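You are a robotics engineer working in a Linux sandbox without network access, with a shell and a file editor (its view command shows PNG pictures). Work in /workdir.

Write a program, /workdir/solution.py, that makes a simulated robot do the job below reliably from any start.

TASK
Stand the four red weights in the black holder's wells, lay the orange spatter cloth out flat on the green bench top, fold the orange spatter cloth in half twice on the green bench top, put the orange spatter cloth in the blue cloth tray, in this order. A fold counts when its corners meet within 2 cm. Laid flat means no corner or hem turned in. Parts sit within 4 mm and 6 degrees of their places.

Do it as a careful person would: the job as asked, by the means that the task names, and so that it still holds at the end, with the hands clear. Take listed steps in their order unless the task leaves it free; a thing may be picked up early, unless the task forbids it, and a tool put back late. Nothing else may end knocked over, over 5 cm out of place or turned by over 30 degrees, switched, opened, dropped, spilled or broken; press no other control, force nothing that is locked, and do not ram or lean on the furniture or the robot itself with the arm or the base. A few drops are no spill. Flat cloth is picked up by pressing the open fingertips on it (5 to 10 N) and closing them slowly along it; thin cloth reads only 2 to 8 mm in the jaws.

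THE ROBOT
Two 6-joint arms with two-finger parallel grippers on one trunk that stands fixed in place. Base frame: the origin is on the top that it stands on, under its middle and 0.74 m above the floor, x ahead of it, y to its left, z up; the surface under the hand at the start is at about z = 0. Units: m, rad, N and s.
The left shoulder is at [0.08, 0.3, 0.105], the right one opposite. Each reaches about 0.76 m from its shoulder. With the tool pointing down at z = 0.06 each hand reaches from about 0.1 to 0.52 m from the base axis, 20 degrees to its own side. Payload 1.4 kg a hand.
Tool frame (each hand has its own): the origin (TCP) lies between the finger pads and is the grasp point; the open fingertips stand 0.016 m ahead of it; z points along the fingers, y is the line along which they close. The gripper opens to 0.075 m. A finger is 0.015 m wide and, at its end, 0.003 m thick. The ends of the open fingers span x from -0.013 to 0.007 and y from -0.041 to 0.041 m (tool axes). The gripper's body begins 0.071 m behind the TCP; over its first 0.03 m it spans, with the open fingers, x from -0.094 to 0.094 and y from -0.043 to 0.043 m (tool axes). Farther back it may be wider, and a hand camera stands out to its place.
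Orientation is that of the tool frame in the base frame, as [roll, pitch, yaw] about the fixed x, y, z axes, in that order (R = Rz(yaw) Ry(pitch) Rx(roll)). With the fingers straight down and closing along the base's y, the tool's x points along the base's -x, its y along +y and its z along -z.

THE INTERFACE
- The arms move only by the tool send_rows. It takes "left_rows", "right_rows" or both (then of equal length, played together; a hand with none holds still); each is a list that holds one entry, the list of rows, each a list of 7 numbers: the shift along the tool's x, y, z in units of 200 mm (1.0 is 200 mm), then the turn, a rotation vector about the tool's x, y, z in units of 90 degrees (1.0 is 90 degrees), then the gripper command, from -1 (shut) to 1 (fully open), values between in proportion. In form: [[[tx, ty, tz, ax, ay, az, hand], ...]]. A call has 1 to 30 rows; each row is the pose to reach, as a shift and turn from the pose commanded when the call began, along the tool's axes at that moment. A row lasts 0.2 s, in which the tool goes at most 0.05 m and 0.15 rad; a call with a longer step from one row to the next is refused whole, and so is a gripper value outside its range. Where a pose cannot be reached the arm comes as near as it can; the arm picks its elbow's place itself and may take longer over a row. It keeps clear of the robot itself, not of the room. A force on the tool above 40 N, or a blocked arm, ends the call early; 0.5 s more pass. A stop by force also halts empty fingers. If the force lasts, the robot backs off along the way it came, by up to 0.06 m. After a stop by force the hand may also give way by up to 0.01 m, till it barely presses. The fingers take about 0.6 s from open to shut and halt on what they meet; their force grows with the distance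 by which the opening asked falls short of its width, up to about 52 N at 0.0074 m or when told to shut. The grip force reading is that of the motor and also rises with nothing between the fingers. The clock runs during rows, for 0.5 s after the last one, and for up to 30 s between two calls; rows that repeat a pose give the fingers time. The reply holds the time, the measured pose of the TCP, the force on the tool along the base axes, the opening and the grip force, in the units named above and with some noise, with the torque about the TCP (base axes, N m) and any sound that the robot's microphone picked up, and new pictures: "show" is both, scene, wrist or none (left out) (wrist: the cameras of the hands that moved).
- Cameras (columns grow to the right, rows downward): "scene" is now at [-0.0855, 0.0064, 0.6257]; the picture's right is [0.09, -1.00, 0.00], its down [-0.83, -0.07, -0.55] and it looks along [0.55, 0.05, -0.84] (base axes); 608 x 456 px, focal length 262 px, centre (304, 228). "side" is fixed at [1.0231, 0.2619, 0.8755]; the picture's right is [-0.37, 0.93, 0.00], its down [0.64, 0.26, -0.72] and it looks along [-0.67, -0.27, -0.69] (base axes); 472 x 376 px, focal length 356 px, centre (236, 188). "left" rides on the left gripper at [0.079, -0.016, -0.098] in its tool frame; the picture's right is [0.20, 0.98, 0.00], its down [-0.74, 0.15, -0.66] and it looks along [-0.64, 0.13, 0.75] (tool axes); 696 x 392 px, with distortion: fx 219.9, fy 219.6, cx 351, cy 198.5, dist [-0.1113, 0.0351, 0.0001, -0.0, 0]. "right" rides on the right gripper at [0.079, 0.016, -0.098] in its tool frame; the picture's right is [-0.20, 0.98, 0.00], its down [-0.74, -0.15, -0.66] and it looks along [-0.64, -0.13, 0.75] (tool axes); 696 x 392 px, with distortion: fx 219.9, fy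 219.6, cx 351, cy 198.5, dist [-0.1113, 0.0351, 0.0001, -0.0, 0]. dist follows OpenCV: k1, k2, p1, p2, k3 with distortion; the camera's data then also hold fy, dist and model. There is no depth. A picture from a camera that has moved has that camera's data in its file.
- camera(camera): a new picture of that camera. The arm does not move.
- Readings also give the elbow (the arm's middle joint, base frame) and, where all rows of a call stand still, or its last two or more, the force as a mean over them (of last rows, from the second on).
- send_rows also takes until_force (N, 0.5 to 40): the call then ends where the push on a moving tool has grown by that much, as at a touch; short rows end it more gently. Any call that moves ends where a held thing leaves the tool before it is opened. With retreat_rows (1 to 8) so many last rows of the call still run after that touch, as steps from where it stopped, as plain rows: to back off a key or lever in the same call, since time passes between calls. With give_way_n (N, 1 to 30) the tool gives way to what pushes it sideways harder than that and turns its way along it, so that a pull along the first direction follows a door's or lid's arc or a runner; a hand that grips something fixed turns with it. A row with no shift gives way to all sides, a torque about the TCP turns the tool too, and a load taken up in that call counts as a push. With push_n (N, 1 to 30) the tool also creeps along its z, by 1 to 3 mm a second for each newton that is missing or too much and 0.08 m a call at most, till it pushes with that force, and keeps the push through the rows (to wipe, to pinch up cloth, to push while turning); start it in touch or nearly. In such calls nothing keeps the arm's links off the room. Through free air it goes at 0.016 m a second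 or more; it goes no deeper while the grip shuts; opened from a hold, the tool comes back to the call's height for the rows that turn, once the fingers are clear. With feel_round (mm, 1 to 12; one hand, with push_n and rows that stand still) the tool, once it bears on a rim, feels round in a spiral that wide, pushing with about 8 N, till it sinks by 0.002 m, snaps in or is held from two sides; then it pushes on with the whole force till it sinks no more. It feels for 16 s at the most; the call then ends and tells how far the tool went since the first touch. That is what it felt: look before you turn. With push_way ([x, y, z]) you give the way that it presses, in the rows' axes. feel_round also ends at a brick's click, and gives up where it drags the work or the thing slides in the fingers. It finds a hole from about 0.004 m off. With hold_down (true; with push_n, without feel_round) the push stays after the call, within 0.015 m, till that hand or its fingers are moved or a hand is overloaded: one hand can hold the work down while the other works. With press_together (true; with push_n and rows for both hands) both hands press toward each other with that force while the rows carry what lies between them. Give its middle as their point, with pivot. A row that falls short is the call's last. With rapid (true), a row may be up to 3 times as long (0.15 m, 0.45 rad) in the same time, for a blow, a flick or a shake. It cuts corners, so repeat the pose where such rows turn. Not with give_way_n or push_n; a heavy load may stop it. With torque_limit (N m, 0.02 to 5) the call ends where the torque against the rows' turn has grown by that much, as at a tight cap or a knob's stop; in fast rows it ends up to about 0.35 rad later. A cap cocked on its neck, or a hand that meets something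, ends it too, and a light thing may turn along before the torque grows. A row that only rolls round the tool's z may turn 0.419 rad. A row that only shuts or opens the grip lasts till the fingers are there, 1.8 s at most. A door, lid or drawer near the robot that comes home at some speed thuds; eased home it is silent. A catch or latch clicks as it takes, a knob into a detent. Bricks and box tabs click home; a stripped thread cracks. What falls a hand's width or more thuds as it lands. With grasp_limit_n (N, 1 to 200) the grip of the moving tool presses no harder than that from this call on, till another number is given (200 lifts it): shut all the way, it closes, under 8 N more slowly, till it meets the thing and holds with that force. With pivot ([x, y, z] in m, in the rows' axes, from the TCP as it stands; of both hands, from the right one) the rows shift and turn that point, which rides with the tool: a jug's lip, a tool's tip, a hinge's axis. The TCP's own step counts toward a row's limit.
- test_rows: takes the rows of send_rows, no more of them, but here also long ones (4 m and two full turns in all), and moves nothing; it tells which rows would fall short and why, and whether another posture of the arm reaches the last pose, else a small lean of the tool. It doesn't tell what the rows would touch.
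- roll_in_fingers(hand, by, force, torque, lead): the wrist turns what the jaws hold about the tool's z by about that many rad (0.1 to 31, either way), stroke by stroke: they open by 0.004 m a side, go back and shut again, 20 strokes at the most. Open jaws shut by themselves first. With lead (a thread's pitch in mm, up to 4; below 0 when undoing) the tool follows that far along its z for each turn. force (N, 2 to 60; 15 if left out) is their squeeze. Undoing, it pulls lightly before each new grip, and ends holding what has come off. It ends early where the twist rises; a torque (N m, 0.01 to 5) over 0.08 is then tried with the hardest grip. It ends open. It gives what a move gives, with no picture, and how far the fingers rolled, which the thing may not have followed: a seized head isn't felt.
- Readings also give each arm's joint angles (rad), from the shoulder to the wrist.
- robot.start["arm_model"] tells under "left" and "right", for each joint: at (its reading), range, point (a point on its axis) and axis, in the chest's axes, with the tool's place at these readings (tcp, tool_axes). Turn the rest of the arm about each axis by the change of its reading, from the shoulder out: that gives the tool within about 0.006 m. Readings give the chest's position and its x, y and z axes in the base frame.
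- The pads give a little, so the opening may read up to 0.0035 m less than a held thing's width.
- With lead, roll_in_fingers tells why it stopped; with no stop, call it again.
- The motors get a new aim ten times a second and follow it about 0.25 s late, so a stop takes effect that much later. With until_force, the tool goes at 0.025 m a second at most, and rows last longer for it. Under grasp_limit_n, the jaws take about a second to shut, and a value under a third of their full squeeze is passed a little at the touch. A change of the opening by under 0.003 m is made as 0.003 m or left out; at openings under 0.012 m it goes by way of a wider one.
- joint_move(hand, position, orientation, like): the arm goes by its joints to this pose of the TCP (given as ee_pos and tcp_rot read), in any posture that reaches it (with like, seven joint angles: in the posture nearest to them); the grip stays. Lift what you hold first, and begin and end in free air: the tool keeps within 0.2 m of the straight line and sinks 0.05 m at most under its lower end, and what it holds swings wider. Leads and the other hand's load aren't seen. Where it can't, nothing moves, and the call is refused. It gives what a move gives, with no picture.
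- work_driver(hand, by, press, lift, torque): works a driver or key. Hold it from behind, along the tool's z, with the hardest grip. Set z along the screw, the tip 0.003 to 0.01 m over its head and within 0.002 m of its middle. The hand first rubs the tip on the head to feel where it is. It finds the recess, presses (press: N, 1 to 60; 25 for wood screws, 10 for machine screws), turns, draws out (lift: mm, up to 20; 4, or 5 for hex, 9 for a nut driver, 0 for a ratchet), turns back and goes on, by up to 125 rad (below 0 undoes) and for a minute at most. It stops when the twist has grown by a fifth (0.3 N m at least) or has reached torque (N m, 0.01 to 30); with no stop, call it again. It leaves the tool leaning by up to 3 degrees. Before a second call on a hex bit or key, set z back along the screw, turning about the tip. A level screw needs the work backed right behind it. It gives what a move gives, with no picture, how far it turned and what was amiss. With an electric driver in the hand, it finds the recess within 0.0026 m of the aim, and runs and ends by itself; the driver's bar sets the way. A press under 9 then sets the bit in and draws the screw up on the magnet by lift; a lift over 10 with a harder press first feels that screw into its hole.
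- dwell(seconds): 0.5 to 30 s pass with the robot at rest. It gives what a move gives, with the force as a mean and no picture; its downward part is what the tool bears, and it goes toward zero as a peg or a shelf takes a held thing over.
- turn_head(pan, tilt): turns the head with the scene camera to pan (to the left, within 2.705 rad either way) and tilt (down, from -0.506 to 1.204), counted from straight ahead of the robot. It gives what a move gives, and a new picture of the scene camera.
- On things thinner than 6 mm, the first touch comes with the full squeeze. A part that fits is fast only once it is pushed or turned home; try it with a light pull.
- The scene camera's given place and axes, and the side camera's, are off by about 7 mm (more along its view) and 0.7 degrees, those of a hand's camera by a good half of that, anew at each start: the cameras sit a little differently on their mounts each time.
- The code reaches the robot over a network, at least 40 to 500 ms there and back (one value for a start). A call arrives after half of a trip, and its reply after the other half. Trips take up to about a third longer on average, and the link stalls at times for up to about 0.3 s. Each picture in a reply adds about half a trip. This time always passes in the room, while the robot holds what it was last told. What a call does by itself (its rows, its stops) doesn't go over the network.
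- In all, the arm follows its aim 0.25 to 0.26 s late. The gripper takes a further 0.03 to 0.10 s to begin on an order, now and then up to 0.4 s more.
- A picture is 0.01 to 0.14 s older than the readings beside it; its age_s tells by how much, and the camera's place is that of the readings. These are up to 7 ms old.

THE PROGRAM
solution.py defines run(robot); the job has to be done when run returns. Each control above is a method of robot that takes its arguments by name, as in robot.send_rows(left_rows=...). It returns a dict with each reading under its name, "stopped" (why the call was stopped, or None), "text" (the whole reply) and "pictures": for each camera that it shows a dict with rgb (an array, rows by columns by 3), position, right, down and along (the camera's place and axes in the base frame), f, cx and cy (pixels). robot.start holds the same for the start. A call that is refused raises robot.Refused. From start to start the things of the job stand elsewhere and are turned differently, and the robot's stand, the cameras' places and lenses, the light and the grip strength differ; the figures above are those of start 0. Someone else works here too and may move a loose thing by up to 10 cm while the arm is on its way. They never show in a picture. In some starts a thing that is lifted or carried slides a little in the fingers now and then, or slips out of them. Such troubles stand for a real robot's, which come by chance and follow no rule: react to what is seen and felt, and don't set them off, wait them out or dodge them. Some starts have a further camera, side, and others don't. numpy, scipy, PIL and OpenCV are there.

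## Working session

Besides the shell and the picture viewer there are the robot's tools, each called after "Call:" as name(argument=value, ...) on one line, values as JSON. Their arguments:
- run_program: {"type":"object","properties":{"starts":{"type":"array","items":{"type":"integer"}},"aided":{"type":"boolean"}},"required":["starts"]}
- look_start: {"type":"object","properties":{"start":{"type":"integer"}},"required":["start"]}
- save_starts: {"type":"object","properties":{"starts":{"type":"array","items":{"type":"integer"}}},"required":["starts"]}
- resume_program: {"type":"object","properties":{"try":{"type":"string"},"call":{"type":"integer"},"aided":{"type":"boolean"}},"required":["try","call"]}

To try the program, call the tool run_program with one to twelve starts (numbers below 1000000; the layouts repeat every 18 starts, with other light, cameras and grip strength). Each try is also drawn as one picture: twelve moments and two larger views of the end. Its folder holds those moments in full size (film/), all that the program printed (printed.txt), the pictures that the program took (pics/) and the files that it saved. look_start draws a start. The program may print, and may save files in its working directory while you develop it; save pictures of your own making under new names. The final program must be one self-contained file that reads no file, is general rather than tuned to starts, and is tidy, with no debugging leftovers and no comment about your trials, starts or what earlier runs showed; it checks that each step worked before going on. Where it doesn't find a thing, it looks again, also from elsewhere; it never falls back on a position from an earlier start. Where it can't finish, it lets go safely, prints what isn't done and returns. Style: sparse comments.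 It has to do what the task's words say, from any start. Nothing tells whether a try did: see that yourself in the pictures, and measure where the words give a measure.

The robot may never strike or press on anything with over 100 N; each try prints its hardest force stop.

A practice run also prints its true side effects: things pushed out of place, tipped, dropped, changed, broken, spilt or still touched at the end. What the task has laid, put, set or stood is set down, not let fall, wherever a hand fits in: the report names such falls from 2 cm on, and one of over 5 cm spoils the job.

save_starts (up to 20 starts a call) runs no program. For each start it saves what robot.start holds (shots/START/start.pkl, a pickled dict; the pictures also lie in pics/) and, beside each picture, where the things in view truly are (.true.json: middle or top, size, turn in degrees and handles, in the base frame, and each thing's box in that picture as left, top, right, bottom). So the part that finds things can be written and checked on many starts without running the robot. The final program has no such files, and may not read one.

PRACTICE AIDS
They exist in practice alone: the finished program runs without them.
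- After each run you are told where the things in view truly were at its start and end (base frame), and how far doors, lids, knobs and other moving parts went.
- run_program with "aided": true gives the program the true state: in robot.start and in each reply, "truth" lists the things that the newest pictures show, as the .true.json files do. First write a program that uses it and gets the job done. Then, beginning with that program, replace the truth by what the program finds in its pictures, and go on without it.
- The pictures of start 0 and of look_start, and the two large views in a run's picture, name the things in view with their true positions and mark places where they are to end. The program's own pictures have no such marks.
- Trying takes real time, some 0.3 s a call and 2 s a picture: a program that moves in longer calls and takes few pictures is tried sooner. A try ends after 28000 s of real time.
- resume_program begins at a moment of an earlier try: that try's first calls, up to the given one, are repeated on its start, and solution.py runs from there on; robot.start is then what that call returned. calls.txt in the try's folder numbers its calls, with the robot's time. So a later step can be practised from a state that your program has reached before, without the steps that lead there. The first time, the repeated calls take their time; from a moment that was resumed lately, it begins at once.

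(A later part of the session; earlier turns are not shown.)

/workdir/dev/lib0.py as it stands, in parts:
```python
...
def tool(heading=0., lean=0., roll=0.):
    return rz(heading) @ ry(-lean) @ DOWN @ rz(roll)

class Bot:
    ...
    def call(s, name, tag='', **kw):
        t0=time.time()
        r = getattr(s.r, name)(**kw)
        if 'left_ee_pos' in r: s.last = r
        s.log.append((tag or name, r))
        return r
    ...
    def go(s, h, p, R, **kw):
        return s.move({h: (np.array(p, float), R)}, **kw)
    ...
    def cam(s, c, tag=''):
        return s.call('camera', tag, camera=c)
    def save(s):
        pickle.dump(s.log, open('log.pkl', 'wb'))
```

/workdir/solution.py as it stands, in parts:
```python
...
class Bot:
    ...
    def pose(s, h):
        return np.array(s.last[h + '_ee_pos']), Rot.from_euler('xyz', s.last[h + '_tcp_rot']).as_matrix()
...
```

```bash
cd /workdir; head -60 runs/003_start0/printed.txt; cut -c1-200 runs/003_start0/calls.txt; cat > dev/mt.py <<'E'
import sys,cv2,numpy as np,os
# usage: mt.py out cols scale files...
out,cols,sc=sys.argv[1],int(sys.argv[2]),float(sys.argv[3])
ims=[]
for f in sys.argv[4:]:
    im=cv2.imread(f)
    if f.endswith(('left.png','right.png')): im=im[::-1,::-1].copy()
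    im=cv2.resize(im,None,fx=sc,fy=sc,interpolation=cv2.INTER_CUBIC if sc>1 else cv2.INTER_AREA)
    cv2.putText(im,os.path.basename(f)[:-4],(4,14),0,.5,(0,255,255),1)
    ims.append(im)
H=max(i.shape[0] for i in ims);W=max(i.shape[1] for i in ims)
rows=(len(ims)+cols-1)//cols
M=np.zeros((rows*H,cols*W,3),np.uint8)
for k,i in enumerate(ims): M[k//cols*H:k//cols*H+i.shape[0],k%cols*W:k%cols*W+i.shape[1]]=i
cv2.imwrite('view/'+out+'.png',M)
E
cd runs/003_start0/pics; cd /workdir; P=runs/003_start0/pics; python3 dev/mt.py a 2 1.3 $P/006_right.png $P/009_right.png $P/013_right.png $P/015_right.png $P/020_right.png $P/025_left.png;  python3 dev/mt.py b 2 1.3 $P/029_left.png $P/031_left.png $P/034_left.png $P/023_scene.png
```

```text
 left t 2.1 goal [0.25 0.45 0.17] err [3.3 2.3 0.8] rot [0.4 0.3 1. ] F [2.4, 1.3, 1.4] w 0.075 None
t: 2.1
left_ee_pos: [0.2533, 0.4523, 0.1708]
left_tcp_rot: [3.133, 0.199, -2.525]
left_contact_force: [2.4, 1.3, 1.4]
left_wrist_torque: [-0.01, -0.04, 0.09]
left_width: 0.075
left_grip_force: 0.0
left_joint angles: [-0.66, -0.099, 0.0, 1.723, 1.319, 1.571, -0.042]
left_elbow: [0.055, 0.2959, 0.3681]
right_ee_pos: [0.3979, -0.2935, 0.1214]
right_tcp_rot: [3.128, -0.021, 3.136]
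right_contact_force: [-1.0, 0.1, -0.9]
right_wrist_torque: [0.0, 0.02, 0.03]
right_width: 0.075
right_grip_force: 0.1
right_joint angles: [0.01, 0.452, 0.0, 1.288, 1.422, 1.555, 0.014]
right_elbow: [0.1948, -0.2992, 0.343]
left joints allow a turn about the tool's z of: [2.094, -2.269]
chest position: [-0.0001, 0.0002, 0.1052]
chest axes: [[1.0, 0.0, 0.0], [0.0, 1.0, 0.0], [0.0, 0.0, 1.0]]
head pan, tilt: [0.086, 0.99]
 left t 3.2 goal [0.25 0.45 0.17] err [0.8 0.8 0.3] rot [ 0.2  0.2 -0.3] F [3.0, 1.2, 2.6] w 0.075 None
 right t 5.0 goal [ 0.28 -0.38  0.15] err [ 5.7  2.9 -0.5] rot [ 0.3 -0.5 -1.4] F [2.9, -0.8, 2.4] w 0.075 None
 right t 6.1 goal [ 0.28 -0.38  0.15] err [ 1.5 -0.6 -1.6] rot [0.4 0.  0.7] F [3.1, -1.4, 2.6] w 0.075 None
dict_keys(['stopped', 'text', 'taken', 'truth', 'pictures']) taken
 right t 8.1 goal [ 0.3  -0.38  0.07] err [-10.8  -1.3   8. ] rot [0.4 0.9 1.1] F [0.6, -1.5, 0.6] w 0.075 None
 right t 9.1 goal [ 0.3  -0.38  0.07] err [ 3.6 -1.9  0.3] rot [-0.5 -1.2  0.4] F [0.4, -1.0, 1.2] w 0.075 None
 right t 11.3 goal [ 0.42 -0.32  0.07] err [-12.1  -3.6  -8.5] rot [-1.   2.3  0.2] F [-3.6, 0.1, -0.5] w 0.075 None
 right t 12.3 goal [ 0.42 -0.32  0.07] err [ 2.6 -2.5  0. ] rot [-0.5 -0.6 -0.6] F [-4.2, -0.3, -1.7] w 0.075 None
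 right t 19.1 goal [ 0.3  -0.2   0.17] err [ 10.8   3.8 -10. ] rot [ 1.  -0.1 -0.4] F [-0.9, 0.3, -1.7] w 0.075 None
 right t 20.9 goal [ 0.28 -0.05  0.16] err [ -2.5 -32.5   7.8] rot [ 1.2 -0.3 -2.5] F [-3.9, -4.0, -3.8] w 0.075 None
 right t 24.9 goal [ 0.25 -0.45  0.17] err [-7.7  3.6  1.8] rot [-1.   1.2 -1. ] F [-3.2, 2.7, -2.7] w 0.075 None
t: 26.4
left_ee_pos: [0.2492, 0.4504, 0.1693]
left_tcp_rot: [3.14, 0.195, -2.548]
left_contact_force: [2.4, 1.1, 1.5]
left_wrist_torque: [0.04, -0.02, 0.04]
left_width: 0.075
left_grip_force: 0.0
left_joint angles: [-0.667, -0.113, 0.0, 1.74, 1.319, 1.559, -0.073]
left_elbow: [0.0522, 0.2942, 0.367]
right_ee_pos: [0.2432, -0.446, 0.1718]
right_tcp_rot: [-3.123, 0.194, 2.529]
right_contact_force: [-1.5, 1.9, -2.9]
right_wrist_torque: [0.02, 0.11, -0.05]
right_width: 0.075
right_grip_force: 0.0
right_joint angles: [-0.656, -0.138, 0.0, 1.751, 1.335, 1.581, -0.044]
right_elbow: [0.0469, -0.29, 0.3669]
chest position: [-0.0001, 0.0002, 0.1052]
chest axes: [[1.0, 0.0, 0.0], [0.0, 1.0, 0.0], [0.0, 0.0, 1.0]]
head pan, tilt: [-0.002, 1.0]
 left t 30.0 goal [0.22 0.08 0.1 ] err [-8.1  5.1  0.4] rot [ 0.7 -0.6  0.9] F [-1.9, 2.0, -1.8] w 0.075 None
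 left t 31.9 goal [0.15 0.13 0.05] err [ 5.7 -0.6  2.8] rot [ 1.4  0.3 -2.2] F [1.8, -1.6, 0.4] w 0.075 None
 left t 33.0 goal [0.15 0.13 0.05] err [ 2.1 -2.9 -0.6] rot [-1.  -0.7 -0.3] F [2.5, -3.1, 0.6] w 0.075 None
 left t 36.3 goal [ 0.15  0.13 -0.02] err [ 1.  -4.1 37.9] rot [-1.9 -1.1  0.3] F [-0.1, 0.9, 2.4] w 0.0747 stopped in row 10 (left hand): the force on the tool changed by as much as was asked; the commanded pose now lies on the row's line, as far along as the tool got
t: 36.3
left_ee_pos: [0.151, 0.1259, 0.0179]
left_tcp_rot: [-3.136, 0.038, 2.247]
1 2.1 s send_rows
2 3.2 s send_rows
3 5.0 s send_rows
4 6.1 s send_rows
5 6.4 s camera
6 8.1 s send_rows
7 9.1 s send_rows
8 9.4 s camera
9 11.3 s send_rows
10 12.3 s send_rows
11 12.7 s camera
12 14.7 s send_rows
13 15.0 s camera
14 17.1 s send_rows
15 19.1 s send_rows
16 20.9 s send_rows
17 21.3 s camera
18 24.9 s send_rows
19 26.4 s turn_head
20 30.0 s send_rows
21 30.3 s camera
22 31.9 s send_rows
23 33.0 s send_rows
24 33.4 s camera
25 36.3 s send_rows
26 36.6 s camera
27 39.3 s send_rows
28 39.6 s camera
29 41.2 s send_rows
```

View /workdir/view/a.png

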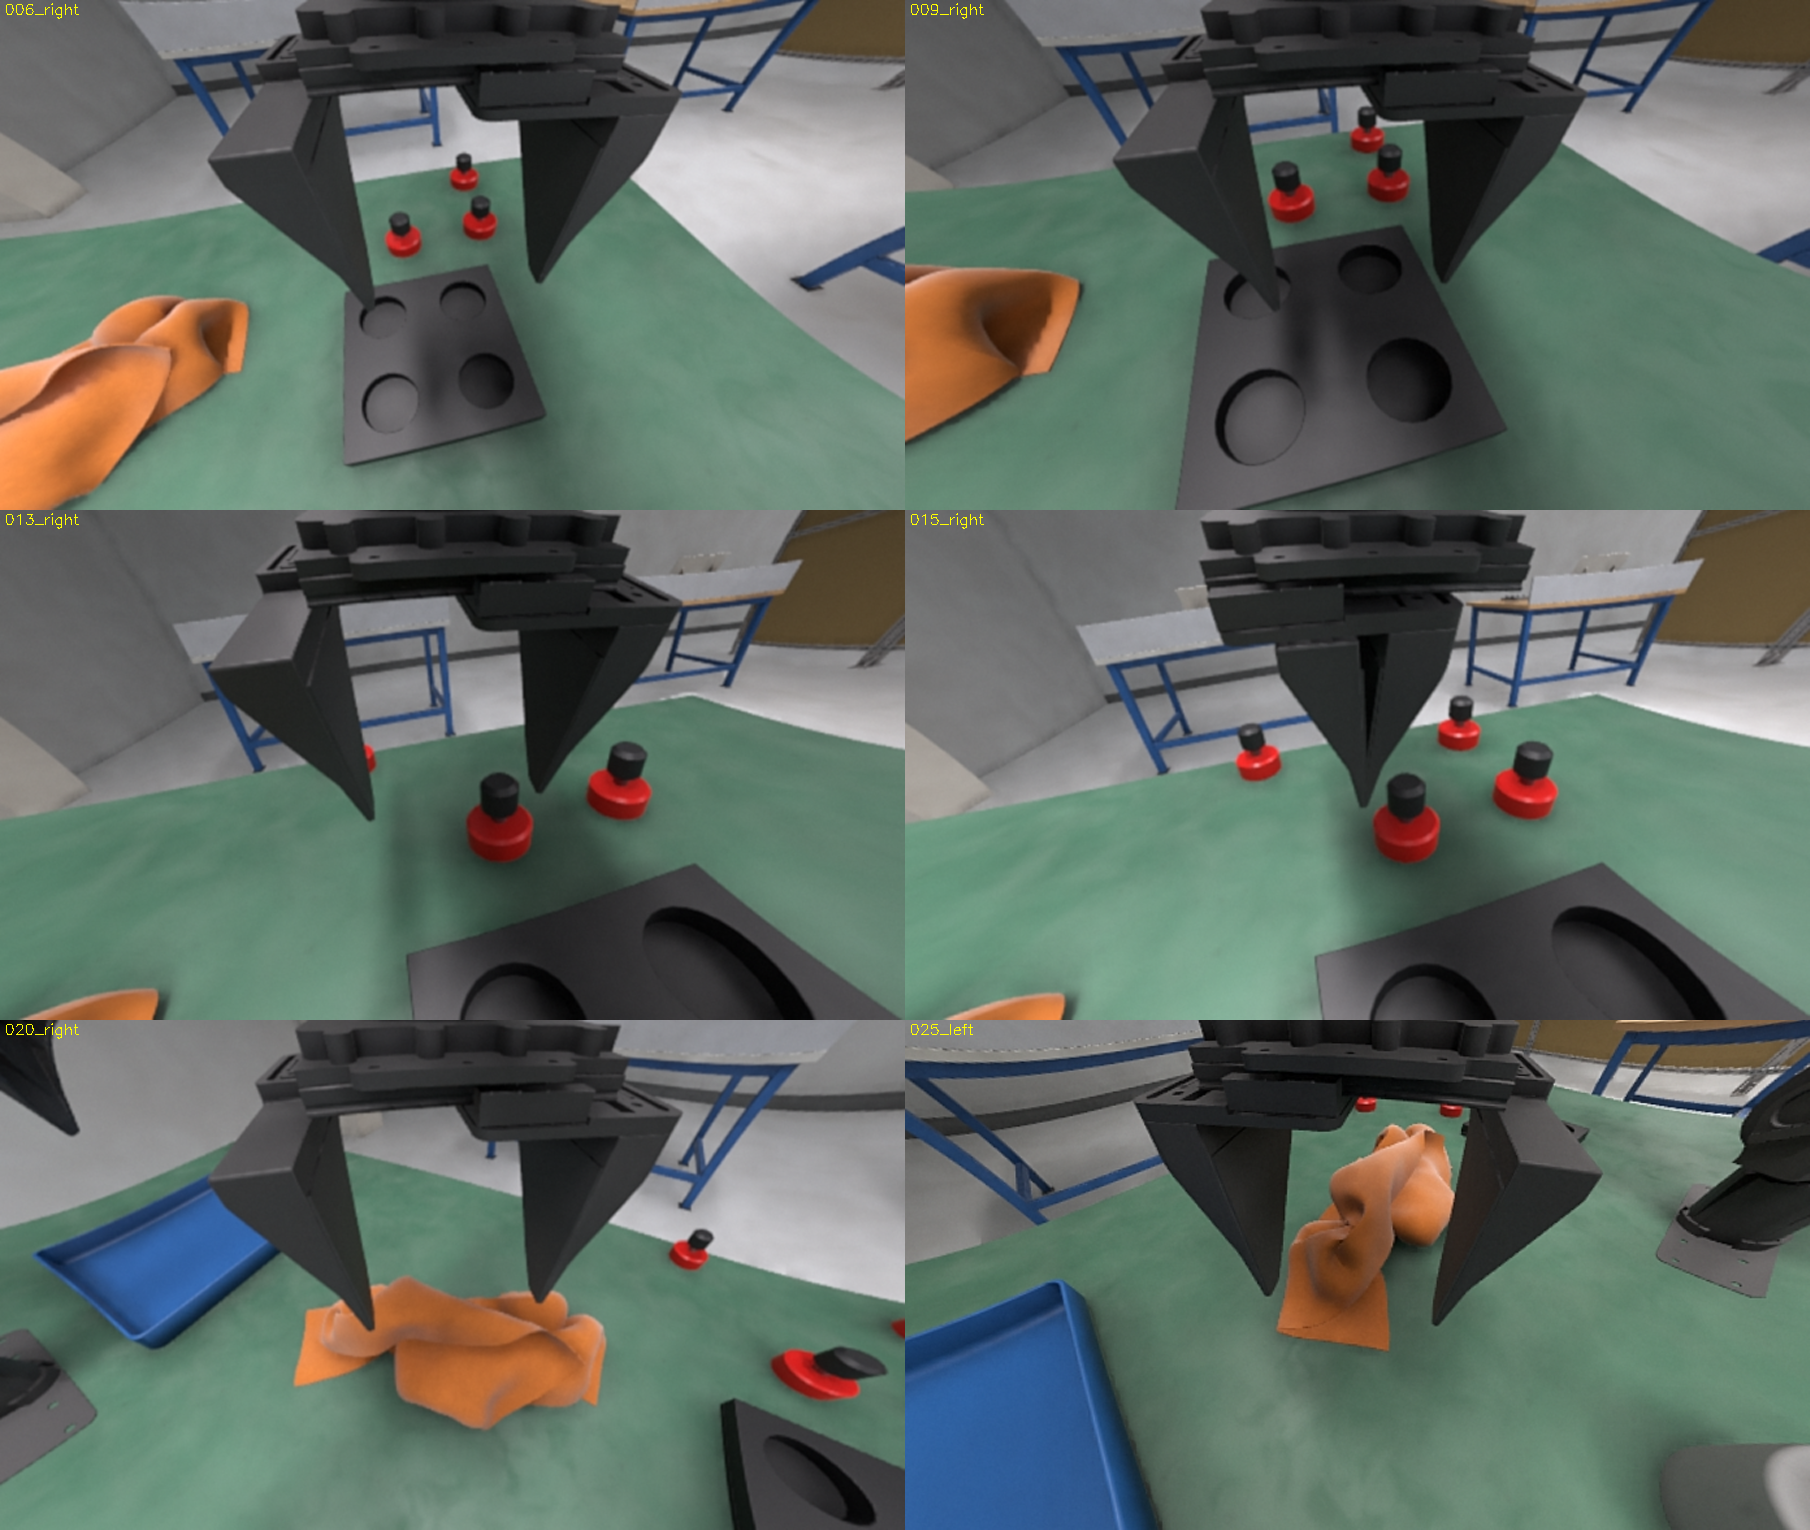

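View /workdir/view/b.png

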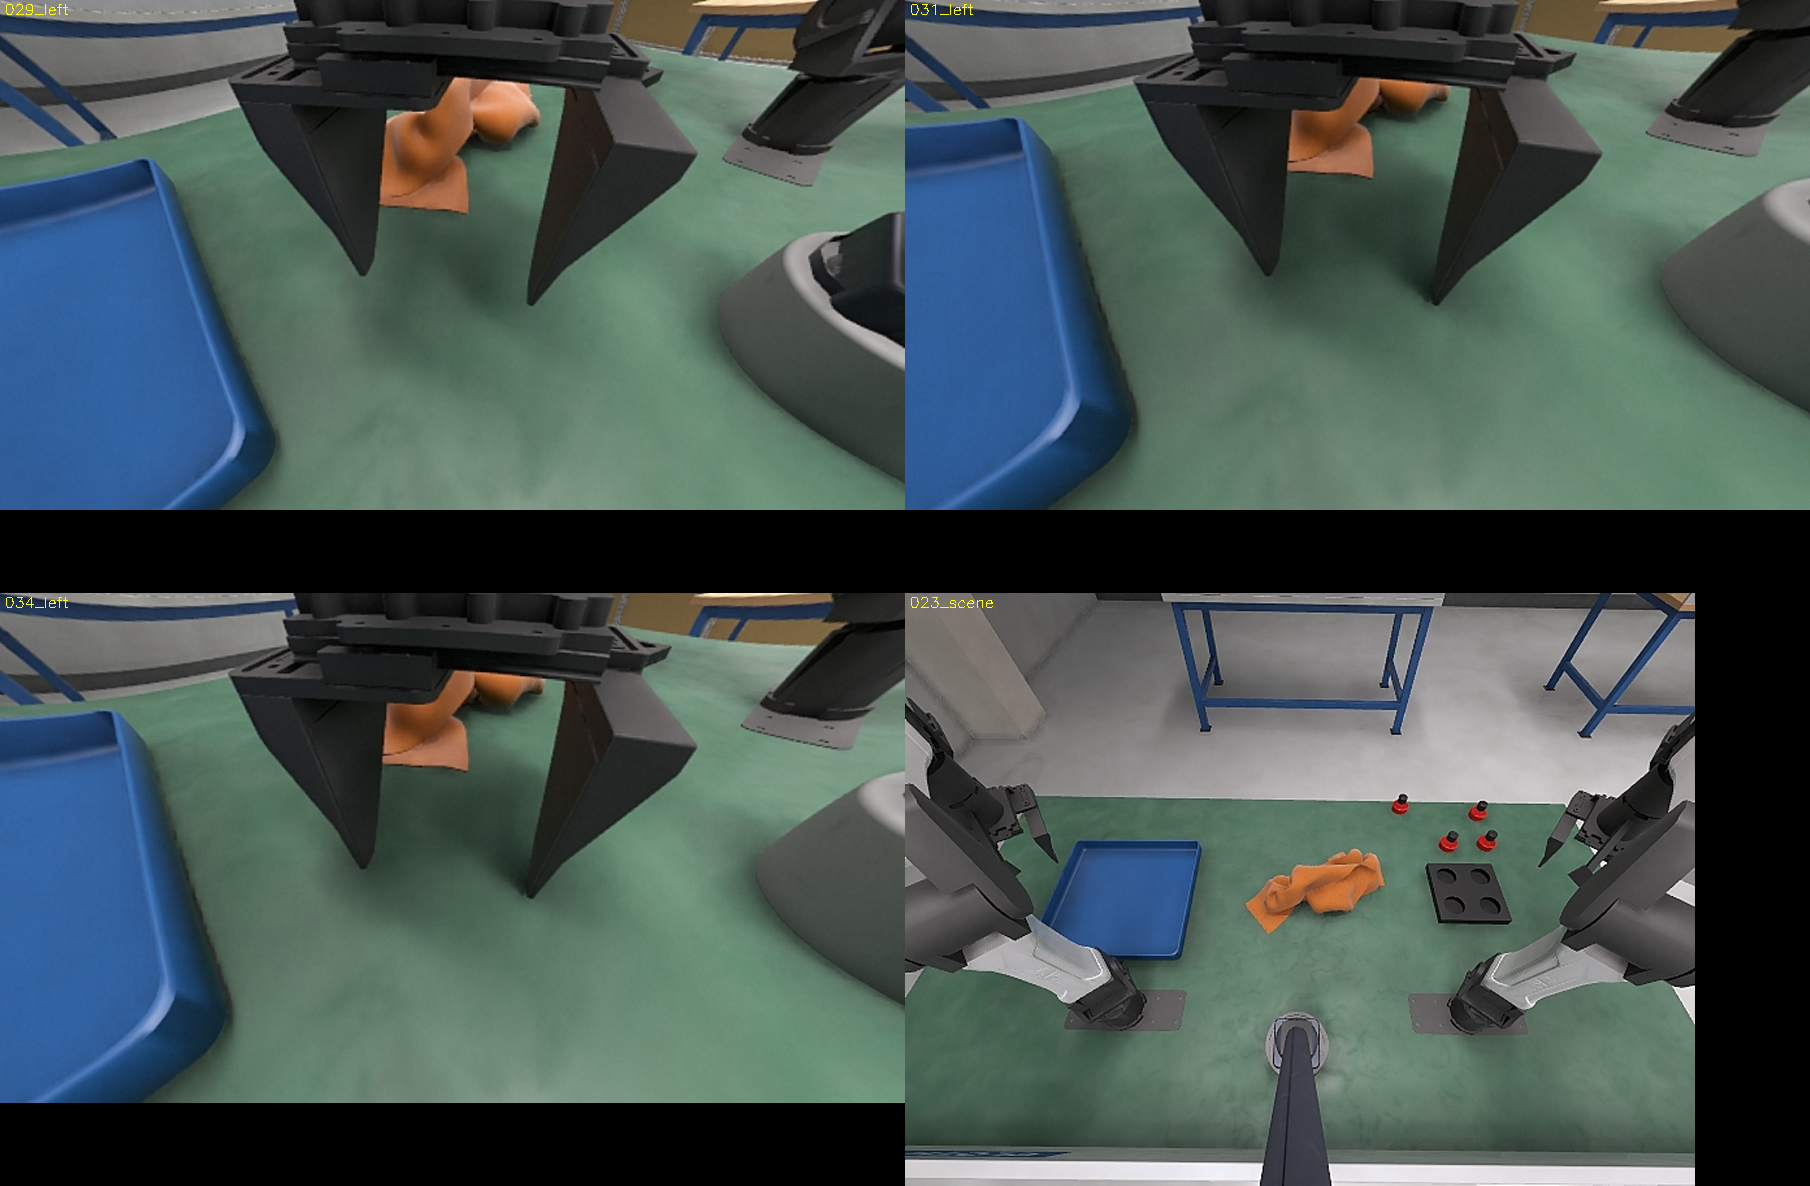

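```bash
cd /workdir; cat >> dev/lib0.py <<'E'
    def cloth(s, c='scene'):
        r = s.cam(c)
        for t in r.get('truth', []):
            if 'spatter' in t['name']:
                print('  cloth', t['own_corners'], t['lies_open'], t['top_z']); s.C = np.array(t['own_corners'])
        return s.C
    def pinch(s, h, xy, R, opening=.045, force=7):
        g = opening / .075 * 2 - 1
        s.grip[h] = g
        s.go(h, [*xy, .07], R); s.go(h, [*xy, .035], R); s.go(h, [*xy, .03], R)
        s.cam(h)
        s.go(h, [*xy, -.01], R, until_force=4, step=.005)
        rows = [[0,0,0,0,0,0,g]]*3 + [[0,0,0,0,0,0,g+(-1-g)*k/10] for k in range(1,11)] + [[0,0,0,0,0,0,-1]]*2
        r = s.call('send_rows', **{h+'_rows':[rows]}, push_n=force); s.grip[h] = -1
        print('pinched', r[h+'_ee_pos'], r[h+'_width'], r[h+'_grip_force'], r['stopped'])
        s.cam(h)
E
cat dev/lib0.py > solution.py; cat >> solution.py <<'E'

def run(robot):
    b = Bot(robot)
    try:
        t0=time.time()
        b.go('right', [.25, -.45, .17], tool(-.6, .2))
        b.call('turn_head', pan=0, tilt=.85)
        C=b.cloth()
        R=tool(-.2,0)
        b.go('left', [.24, .065, .14], R)
        b.pinch('left', [.235,.068], R)
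        print(time.time()-t0)
        b.go('left', [.235,.068,.1], R); b.cam('left'); b.cloth()
        print(time.time()-t0)
        b.go('left', [.3,.05,.3], tool(-.8,.9)); b.cloth(); b.cam('side')
        print(time.time()-t0)
        b.go('left', [.35,.0,.56], tool(-.8,1.5)); b.cloth(); b.cam('side'); b.cam('left')
        print(time.time()-t0)
        b.go('right', [.2, -.2, .2], tool(.8, .6)); b.cam('right'); b.cloth()
        print(time.time()-t0)
    finally:
        b.save()
E
```

```text
(no output)
```

Call:
run_program(starts=[0], aided=true)

```text
start 0: the program ran to its end; ended at 37 s after 24 calls; force stops 0; side effects: spatter cloth is still touched; picture: runs/004_start0/film.png
truly, at the start (base frame, m): red cloth weight middle [0.548, -0.45, 0.023], turned 55.0 degrees; red cloth weight middle [0.45, -0.443, 0.023], turned -7.0 degrees; red cloth weight middle [0.445, -0.352, 0.023], turned 62.0 degrees; red cloth weight middle [0.568, -0.256, 0.023], turned -40.0 degrees; orange spatter cloth middle [0.322, -0.056, 0.022], its own corners [[0.328, -0.189, 0.001], [0.403, -0.066, 0.002], [0.209, 0.06, 0.001], [0.334, -0.161, 0.05]], 19% lying open; green bench top top [0.235, 0.0, 0.0], turned 90.0 degrees; cloth tray top [0.287, 0.364, 0.004], turned 91.0 degrees; blue cloth tray middle [0.287, 0.364, 0.015], turned 91.0 degrees
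truly, at the end (base frame, m): red cloth weight middle [0.548, -0.45, 0.023], turned 55.0 degrees; red cloth weight middle [0.45, -0.443, 0.023], turned -7.0 degrees; red cloth weight middle [0.445, -0.352, 0.023], turned 62.0 degrees; red cloth weight middle [0.568, -0.256, 0.023], turned -40.0 degrees; orange spatter cloth middle [0.335, -0.015, 0.35], its own corners [[0.274, -0.005, 0.101], [0.365, 0.038, 0.19], [0.327, 0.006, 0.491], [0.323, 0.032, 0.313]], 8% lying open; green bench top top [0.235, 0.0, 0.0], turned 90.0 degrees; cloth tray top [0.287, 0.364, 0.004], turned 91.0 degrees
 right t 2.1 goal [ 0.25 -0.45  0.17] err [ 0.3 -1.1  0.8] rot [-0.2  0.7 -0.8] F [1.0, -1.7, 1.3] w 0.075 None
  cloth [[0.328, -0.189, 0.001], [0.403, -0.066, 0.002], [0.209, 0.06, 0.001], [0.334, -0.161, 0.05]] 0.19 0.075
 left t 6.9 goal [0.24  0.065 0.14 ] err [-1.1  1.8  1.2] rot [-1.4  0.1 -1.6] F [-2.9, 2.9, -1.7] w 0.075 None
 left t 8.4 goal [0.235 0.068 0.07 ] err [-2.3  3.7  7. ] rot [1.1 0.8 1. ] F [-0.1, 1.0, 1.3] w 0.0451 None
 left t 9.6 goal [0.235 0.068 0.035] err [ 2.1 -1.6  0.1] rot [ 0.1 -0.1  1.2] F [-0.2, -0.2, 1.0] w 0.0451 None
 left t 10.7 goal [0.235 0.068 0.03 ] err [ 3.4 -3.2 -0.5] rot [-0.7 -0.8  0.8] F [0.7, 0.7, 1.3] w 0.0451 None
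 left t 13.0 goal [ 0.235  0.068 -0.01 ] err [ 3.5 -3.  29.2] rot [-0.6 -0.7  0.4] F [0.6, 0.4, 3.0] w 0.0449 stopped in row 5 (left hand): the force on the tool changed by as much as was asked; the commanded pose now lies on the row's line, as far along as the tool got
pinched [0.2388, 0.0622, 0.0186] 0.0035 17.6 None
78.7165915966034
 left t 23.8 goal [0.235 0.068 0.1  ] err [  2.2  -1.4 -22.2] rot [-0.1  0.   0.3] F [0.5, 0.8, -0.9] w 0.0032 None
  cloth [[0.328, -0.188, 0.001], [0.403, -0.066, 0.002], [0.206, 0.075, 0.07], [0.3, -0.164, 0.029]] 0.19 0.096
96.42202115058899
 left t 27.6 goal [0.3  0.05 0.3 ] err [-7.   2.1 -8.6] rot [3.4 2.7 1.5] F [-1.7, -0.8, -1.8] w 0.0032 None
  cloth [[0.305, -0.184, 0.001], [0.405, -0.007, 0.002], [0.28, 0.057, 0.262], [0.27, 0.051, 0.079]] 0.17 0.316
128.12301468849182
 left t 30.9 goal [0.35 0.   0.56] err [-20.6  15.1 -35.1] rot [ 2.6  2.8 -0.9] F [-2.0, 0.0, -2.3] w 0.0032 None
  cloth [[0.271, 0.023, 0.103], [0.361, 0.04, 0.191], [0.327, 0.006, 0.491], [0.325, 0.042, 0.315]] 0.08 0.558
157.15092587471008
 right t 35.9 goal [ 0.2 -0.2  0.2] err [-2.8 -0.7  3.2] rot [0.2 0.6 0.8] F [1.2, -0.5, 3.2] w 0.075 None
  cloth [[0.274, -0.005, 0.101], [0.365, 0.038, 0.19], [0.327, 0.006, 0.491], [0.323, 0.032, 0.313]] 0.08 0.558
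186.13014459609985
```

```bash
cd /workdir; R=$(ls -d runs/* | tail -1); cat $R/printed.txt; python3 dev/mt.py a 4 .75 $(ls $R/pics/*.png | grep -v 000_)
```

```text
 right t 2.1 goal [ 0.25 -0.45  0.17] err [ 0.3 -1.1  0.8] rot [-0.2  0.7 -0.8] F [1.0, -1.7, 1.3] w 0.075 None
  cloth [[0.328, -0.189, 0.001], [0.403, -0.066, 0.002], [0.209, 0.06, 0.001], [0.334, -0.161, 0.05]] 0.19 0.075
 left t 6.9 goal [0.24  0.065 0.14 ] err [-1.1  1.8  1.2] rot [-1.4  0.1 -1.6] F [-2.9, 2.9, -1.7] w 0.075 None
 left t 8.4 goal [0.235 0.068 0.07 ] err [-2.3  3.7  7. ] rot [1.1 0.8 1. ] F [-0.1, 1.0, 1.3] w 0.0451 None
 left t 9.6 goal [0.235 0.068 0.035] err [ 2.1 -1.6  0.1] rot [ 0.1 -0.1  1.2] F [-0.2, -0.2, 1.0] w 0.0451 None
 left t 10.7 goal [0.235 0.068 0.03 ] err [ 3.4 -3.2 -0.5] rot [-0.7 -0.8  0.8] F [0.7, 0.7, 1.3] w 0.0451 None
 left t 13.0 goal [ 0.235  0.068 -0.01 ] err [ 3.5 -3.  29.2] rot [-0.6 -0.7  0.4] F [0.6, 0.4, 3.0] w 0.0449 stopped in row 5 (left hand): the force on the tool changed by as much as was asked; the commanded pose now lies on the row's line, as far along as the tool got
pinched [0.2388, 0.0622, 0.0186] 0.0035 17.6 None
78.7165915966034
 left t 23.8 goal [0.235 0.068 0.1  ] err [  2.2  -1.4 -22.2] rot [-0.1  0.   0.3] F [0.5, 0.8, -0.9] w 0.0032 None
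  cloth [[0.328, -0.188, 0.001], [0.403, -0.066, 0.002], [0.206, 0.075, 0.07], [0.3, -0.164, 0.029]] 0.19 0.096
96.42202115058899
 left t 27.6 goal [0.3  0.05 0.3 ] err [-7.   2.1 -8.6] rot [3.4 2.7 1.5] F [-1.7, -0.8, -1.8] w 0.0032 None
  cloth [[0.305, -0.184, 0.001], [0.405, -0.007, 0.002], [0.28, 0.057, 0.262], [0.27, 0.051, 0.079]] 0.17 0.316
128.12301468849182
 left t 30.9 goal [0.35 0.   0.56] err [-20.6  15.1 -35.1] rot [ 2.6  2.8 -0.9] F [-2.0, 0.0, -2.3] w 0.0032 None
  cloth [[0.271, 0.023, 0.103], [0.361, 0.04, 0.191], [0.327, 0.006, 0.491], [0.325, 0.042, 0.315]] 0.08 0.558
157.15092587471008
 right t 35.9 goal [ 0.2 -0.2  0.2] err [-2.8 -0.7  3.2] rot [0.2 0.6 0.8] F [1.2, -0.5, 3.2] w 0.075 None
  cloth [[0.274, -0.005, 0.101], [0.365, 0.038, 0.19], [0.327, 0.006, 0.491], [0.323, 0.032, 0.313]] 0.08 0.558
186.13014459609985
```

View /workdir/view/a.png

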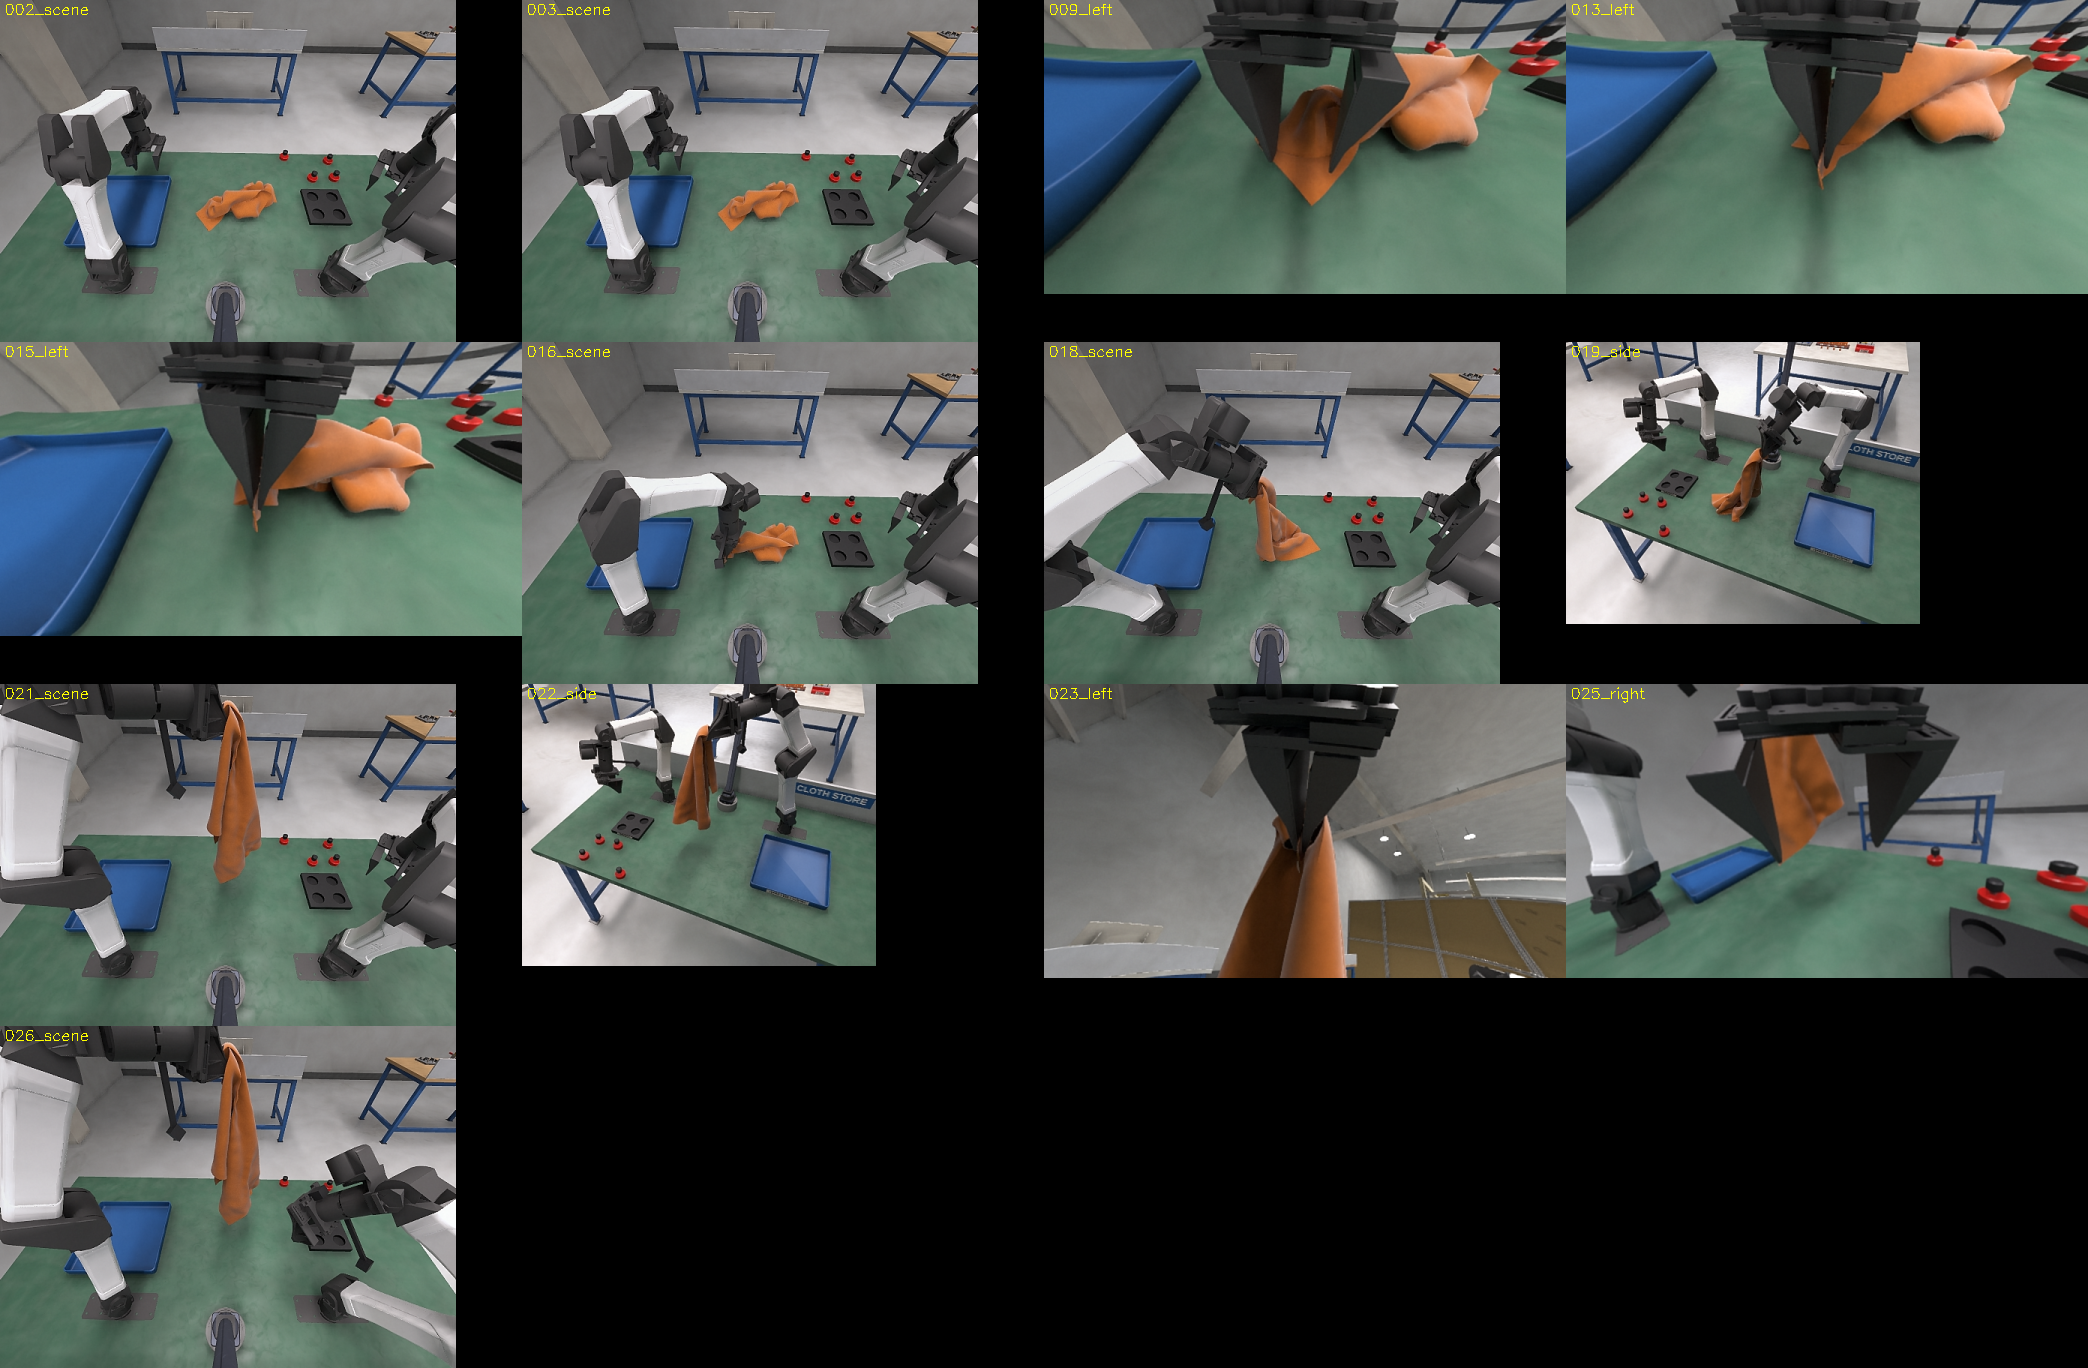

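```bash
cd /workdir; cat > dev/kin.py <<'E'
class Chain:
    def __init__(s, model, chest):
        use = [0, 1, 3, 4, 5, 6]
        s.at = np.array(model['at'])[use]
        s.lo, s.hi = np.array(model['range'])[use].T
        s.points = np.array(model['point'])[use] + chest
        s.axes = np.array(model['axis'])[use]
        s.axes /= np.linalg.norm(s.axes, axis=1)[:, None]
        s.tcp = np.array(model['tcp']) + chest
        s.R = Rot.from_matrix(np.array(model['tool_axes']).T).as_matrix()
        s.base = s.points[0, :2]
    def fk(s, q):
        R, t, pts, axes = np.eye(3), np.zeros(3), [], []
        for a, c, d in zip(s.axes, s.points, q - s.at):
            pts.append(R @ c + t); axes.append(R @ a)
            Q = cv2.Rodrigues(a * d)[0]
            t = t + R @ (c - Q @ c); R = R @ Q
        return R @ s.tcp + t, R @ s.R, np.array(pts), np.array(axes)
    def ik(s, p, R, q=None, margin=.06):
        if q is None:
            q = s.at.copy()
            d = p[:2] - s.base
            q[0] = np.arctan2(d[1], d[0]) * s.axes[0, 2]
            q[1:] = .4, 1.4, 1., 1.57, 0
        for _ in range(40):
            p1, R1, pts, axes = s.fk(q)
            e = np.r_[p - p1, .2 * cv2.Rodrigues(R @ R1.T)[0].ravel()]
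            if np.linalg.norm(e) < 3e-4:
                return q
            J = np.vstack([np.cross(axes, p1 - pts).T, .2 * axes.T])
            dq = J.T @ np.linalg.solve(J @ J.T + 1e-4 * np.eye(6), e)
            q = np.clip(q + dq / max(1, np.abs(dq).max() / .5), s.lo + margin, s.hi - margin)
            q[2] = max(q[2], .3)
        return None
E
cat dev/lib0.py dev/kin.py > dev/l.py; cat > dev/t1.py <<'E'
from l import *
s=pickle.load(open('shots/0/start.pkl','rb'))
ch={h:Chain(s['arm_model'][h],np.array(s['chest position'])) for h in('left','right')}
log=pickle.load(open('runs/004_start0/log.pkl','rb'))
for tag,r in log[::3]:
    if 'left_ee_pos' in r:
        q=np.array(r['left_joint angles'])[[0,1,3,4,5,6]]
        p,R,_,_=ch['left'].fk(q); print(np.round((p-r['left_ee_pos'])*1000,1),q)
c=ch['right']
print('lean range by radius, z')
for z in (.02,.06,.1,.15,.2,.25,.3,.4,.5,.55):
    o=[]
    for rad in (.12,.15,.2,.25,.3,.35,.4,.45,.5,.55,.6,.65):
        ok=[l for l in range(-60,120,5) if c.ik(np.array([.06+rad,-.3,z]),tool(0,np.radians(l))) is not None]
        o.append(f'{rad}:{min(ok)}..{max(ok)}' if ok else f'{rad}:-')
    print(z,' '.join(o))
E
python3 dev/t1.py
cat > dev/t2.py <<'E'
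from l import *
from scipy.optimize import least_squares
log=pickle.load(open('runs/003_start0/log.pkl','rb'))
def proj(c,P,dR=np.eye(3),dt=0):
    R=np.array([c['right'],c['down'],c['along']])@dR.T
    X=(P-c['position']-dt)@R.T
    x=X[:,:2]/X[:,2:]; r2=(x**2).sum(1)[:,None]; k=c.get('dist',[0,0])
    x=x*(1+k[0]*r2+k[1]*r2*r2)
    return x*[c['f'],c.get('fy',c['f'])]+[c['cx'],c['cy']]
for tag,r in log:
    for n,c in r.get('pictures',{}).items():
        if n=='right' and 'truth' in r:
            print(tag,[ (t['name'][:8],t.get('box')) for t in r['truth']])
            print(proj(c,np.array([t['centre'] for t in r['truth'] if 'weight' in t['name']])).round(0).tolist())
E
python3 dev/t2.py
```

```text
[-0.3  0.8  0.5] [0.01  0.438 1.34  1.375 1.555 0.017]
[-0.3  0.3  0.5] [0.833 0.264 1.887 0.99  1.574 0.651]
[-0.4  0.2  0.2] [0.833 0.281 1.932 0.913 1.571 0.639]
[-0.2  0.4  0.1] [0.831 0.225 1.763 1.154 1.569 0.635]
[-0.2  0.5 -0.1] [ 0.836 -0.18   1.487  1.011  1.621  0.035]
[-0.4  0.2  0.6] [0.812 0.234 0.323 1.15  1.567 0.003]
lean range by radius, z
0.02 0.12:-60..40 0.15:-50..45 0.2:-40..50 0.25:-30..55 0.3:-25..60 0.35:-15..75 0.4:-10..80 0.45:0..80 0.5:10..85 0.55:20..90 0.6:35..95 0.65:45..105
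0.06 0.12:-45..45 0.15:-35..50 0.2:-30..60 0.25:-25..65 0.3:-15..70 0.35:-10..80 0.4:-5..85 0.45:5..85 0.5:15..90 0.55:25..95 0.6:35..100 0.65:45..105
0.1 0.12:-20..50 0.15:-20..55 0.2:-20..65 0.25:-15..75 0.3:-10..75 0.35:-5..85 0.4:5..90 0.45:10..90 0.5:20..95 0.55:30..100 0.6:40..105 0.65:50..110
0.15 0.12:5..55 0.15:0..65 0.2:0..75 0.25:0..85 0.3:0..85 0.35:5..95 0.4:10..100 0.45:15..100 0.5:25..100 0.55:35..105 0.6:45..110 0.65:55..115
0.2 0.12:25..65 0.15:20..70 0.2:15..80 0.25:10..95 0.3:10..100 0.35:15..105 0.4:20..105 0.45:25..105 0.5:30..105 0.55:40..110 0.6:50..115 0.65:60..115
0.25 0.12:40..75 0.15:35..80 0.2:25..90 0.25:25..110 0.3:25..110 0.35:25..115 0.4:30..115 0.45:35..115 0.5:40..115 0.55:50..115 0.6:60..115 0.65:70..115
0.3 0.12:50..85 0.15:45..90 0.2:40..100 0.25:35..115 0.3:35..115 0.35:35..115 0.4:35..115 0.45:40..115 0.5:50..115 0.55:55..115 0.6:65..115 0.65:75..115
0.4 0.12:65..110 0.15:65..115 0.2:60..115 0.25:55..115 0.3:55..115 0.35:55..115 0.4:55..115 0.45:60..115 0.5:70..115 0.55:75..115 0.6:85..115 0.65:90..115
0.5 0.12:85..115 0.15:80..115 0.2:75..115 0.25:75..115 0.3:75..115 0.35:75..115 0.4:80..115 0.45:85..115 0.5:90..115 0.55:95..115 0.6:105..115 0.65:115..115
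0.55 0.12:90..115 0.15:90..115 0.2:85..115 0.25:85..115 0.3:85..115 0.35:90..115 0.4:90..115 0.45:95..115 0.5:100..115 0.55:105..115 0.6:115..115 0.65:-
start [('red clot', None), ('red clot', None), ('red clot', None), ('red clot', None), ('orange s', None), ('green be', None), ('cloth tr', None), ('blue clo', None)]
[[267.0, 249.0], [236.0, 197.0], [307.0, 180.0], [402.0, 239.0]]
camera [('red clot', None), ('red clot', None), ('red clot', None), ('red clot', None), ('orange s', None), ('green be', None), ('cloth tr', None), ('blue clo', None)]
[[341.0, 265.0], [331.0, 230.0], [390.0, 220.0], [447.0, 258.0]]
camera [('red clot', None), ('red clot', None), ('red clot', None), ('red clot', None), ('orange s', None), ('green be', None), ('cloth tr', None), ('blue clo', None)]
[[340.0, 297.0], [326.0, 263.0], [401.0, 253.0], [468.0, 289.0]]
camera [('red clot', None), ('red clot', None), ('red clot', None), ('red clot', None), ('orange s', None), ('green be', None), ('cloth tr', None), ('blue clo', None)]
[[271.0, 230.0], [224.0, 187.0], [317.0, 164.0], [427.0, 215.0]]
camera [('red clot', None), ('red clot', None), ('red clot', None), ('red clot', None), ('orange s', None), ('green be', None), ('cloth tr', None), ('blue clo', None)]
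[[271.0, 230.0], [223.0, 187.0], [316.0, 164.0], [427.0, 214.0]]
camera [('red clot', None), ('red clot', None), ('red clot', None), ('red clot', None), ('orange s', None), ('green be', None), ('cloth tr', None), ('blue clo', None)]
[[-47.0, 141.0], [-155.0, 39.0], [73.0, 116.0], [167.0, 211.0]]
```

```bash
cd /workdir; cat dev/l.py > solution.py; cat >> solution.py <<'E'

def run(robot):
    b = Bot(robot)
    try:
        t0=time.time()
        print('T0',t0)
        c=Chain(robot.start['arm_model']['right'],np.array(robot.start['chest position']))
        y0=np.mean([t['centre'][1] for t in robot.start['truth'] if 'weight' in t['name']])
        p,R=np.array([.25,-.45,.17]),tool(-.6,.3)
        r=b.call('joint_move',hand='right',position=list(p),orientation=list(Rot.from_matrix(R).as_euler('xyz')))
        print(r['text'])
        b.call('turn_head', pan=-.3, tilt=.95)
        A=[p,R]
        def go(p,R,pic=True,**kw):
            p=np.array(p)
            d=A[1].T@(p-A[0]); w=Rot.from_matrix(A[1].T@R).as_rotvec()
            n=int(max(np.linalg.norm(d)/.04,np.linalg.norm(w)/.13))+1
            rows=[list(d*k/n/.2)+list(w*k/n/(np.pi/2))+[1] for k in range(1,n+1)]
            r=b.call('send_rows',tag=(p,R),right_rows=[rows+rows[-1:]*2],show='wrist' if pic else 'none',**kw)
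            A[:]=p,R
            p1,R1=b.pose('right')
            print(r['t'],p,'err',np.round((p1-p)*1000,1),np.round(Rot.from_matrix(R1@R.T).as_rotvec(degrees=True),1),r['stopped'],c.ik(p,R) is not None)
        for x,y,z,hd,ln in [(.3,-.36,.13,0,0.05),(.3,-.36,.09,0,0.),(.36,-.36,.09,0,0.),(.42,-.36,.09,0,.1),(.42,-.36,.09,0,.45),(.5,-.36,.09,0,.45),(.3,-.36,.09,0,.45),
                (.3,-.25,.1,-.7,0),(.36,-.2,.1,-1.3,0),(.3,-.46,.1,.6,0),(.38,-.48,.1,1.2,0),(.22,-.33,.1,0,0),(.3,-.33,.25,0,.55),(.3,-.36,.09,0,0.)]:
            go([x,y+(y0+.35),z],tool(hd,ln))
        print('T1',time.time())
    finally:
        b.save()
E
```

```text
(no output)
```

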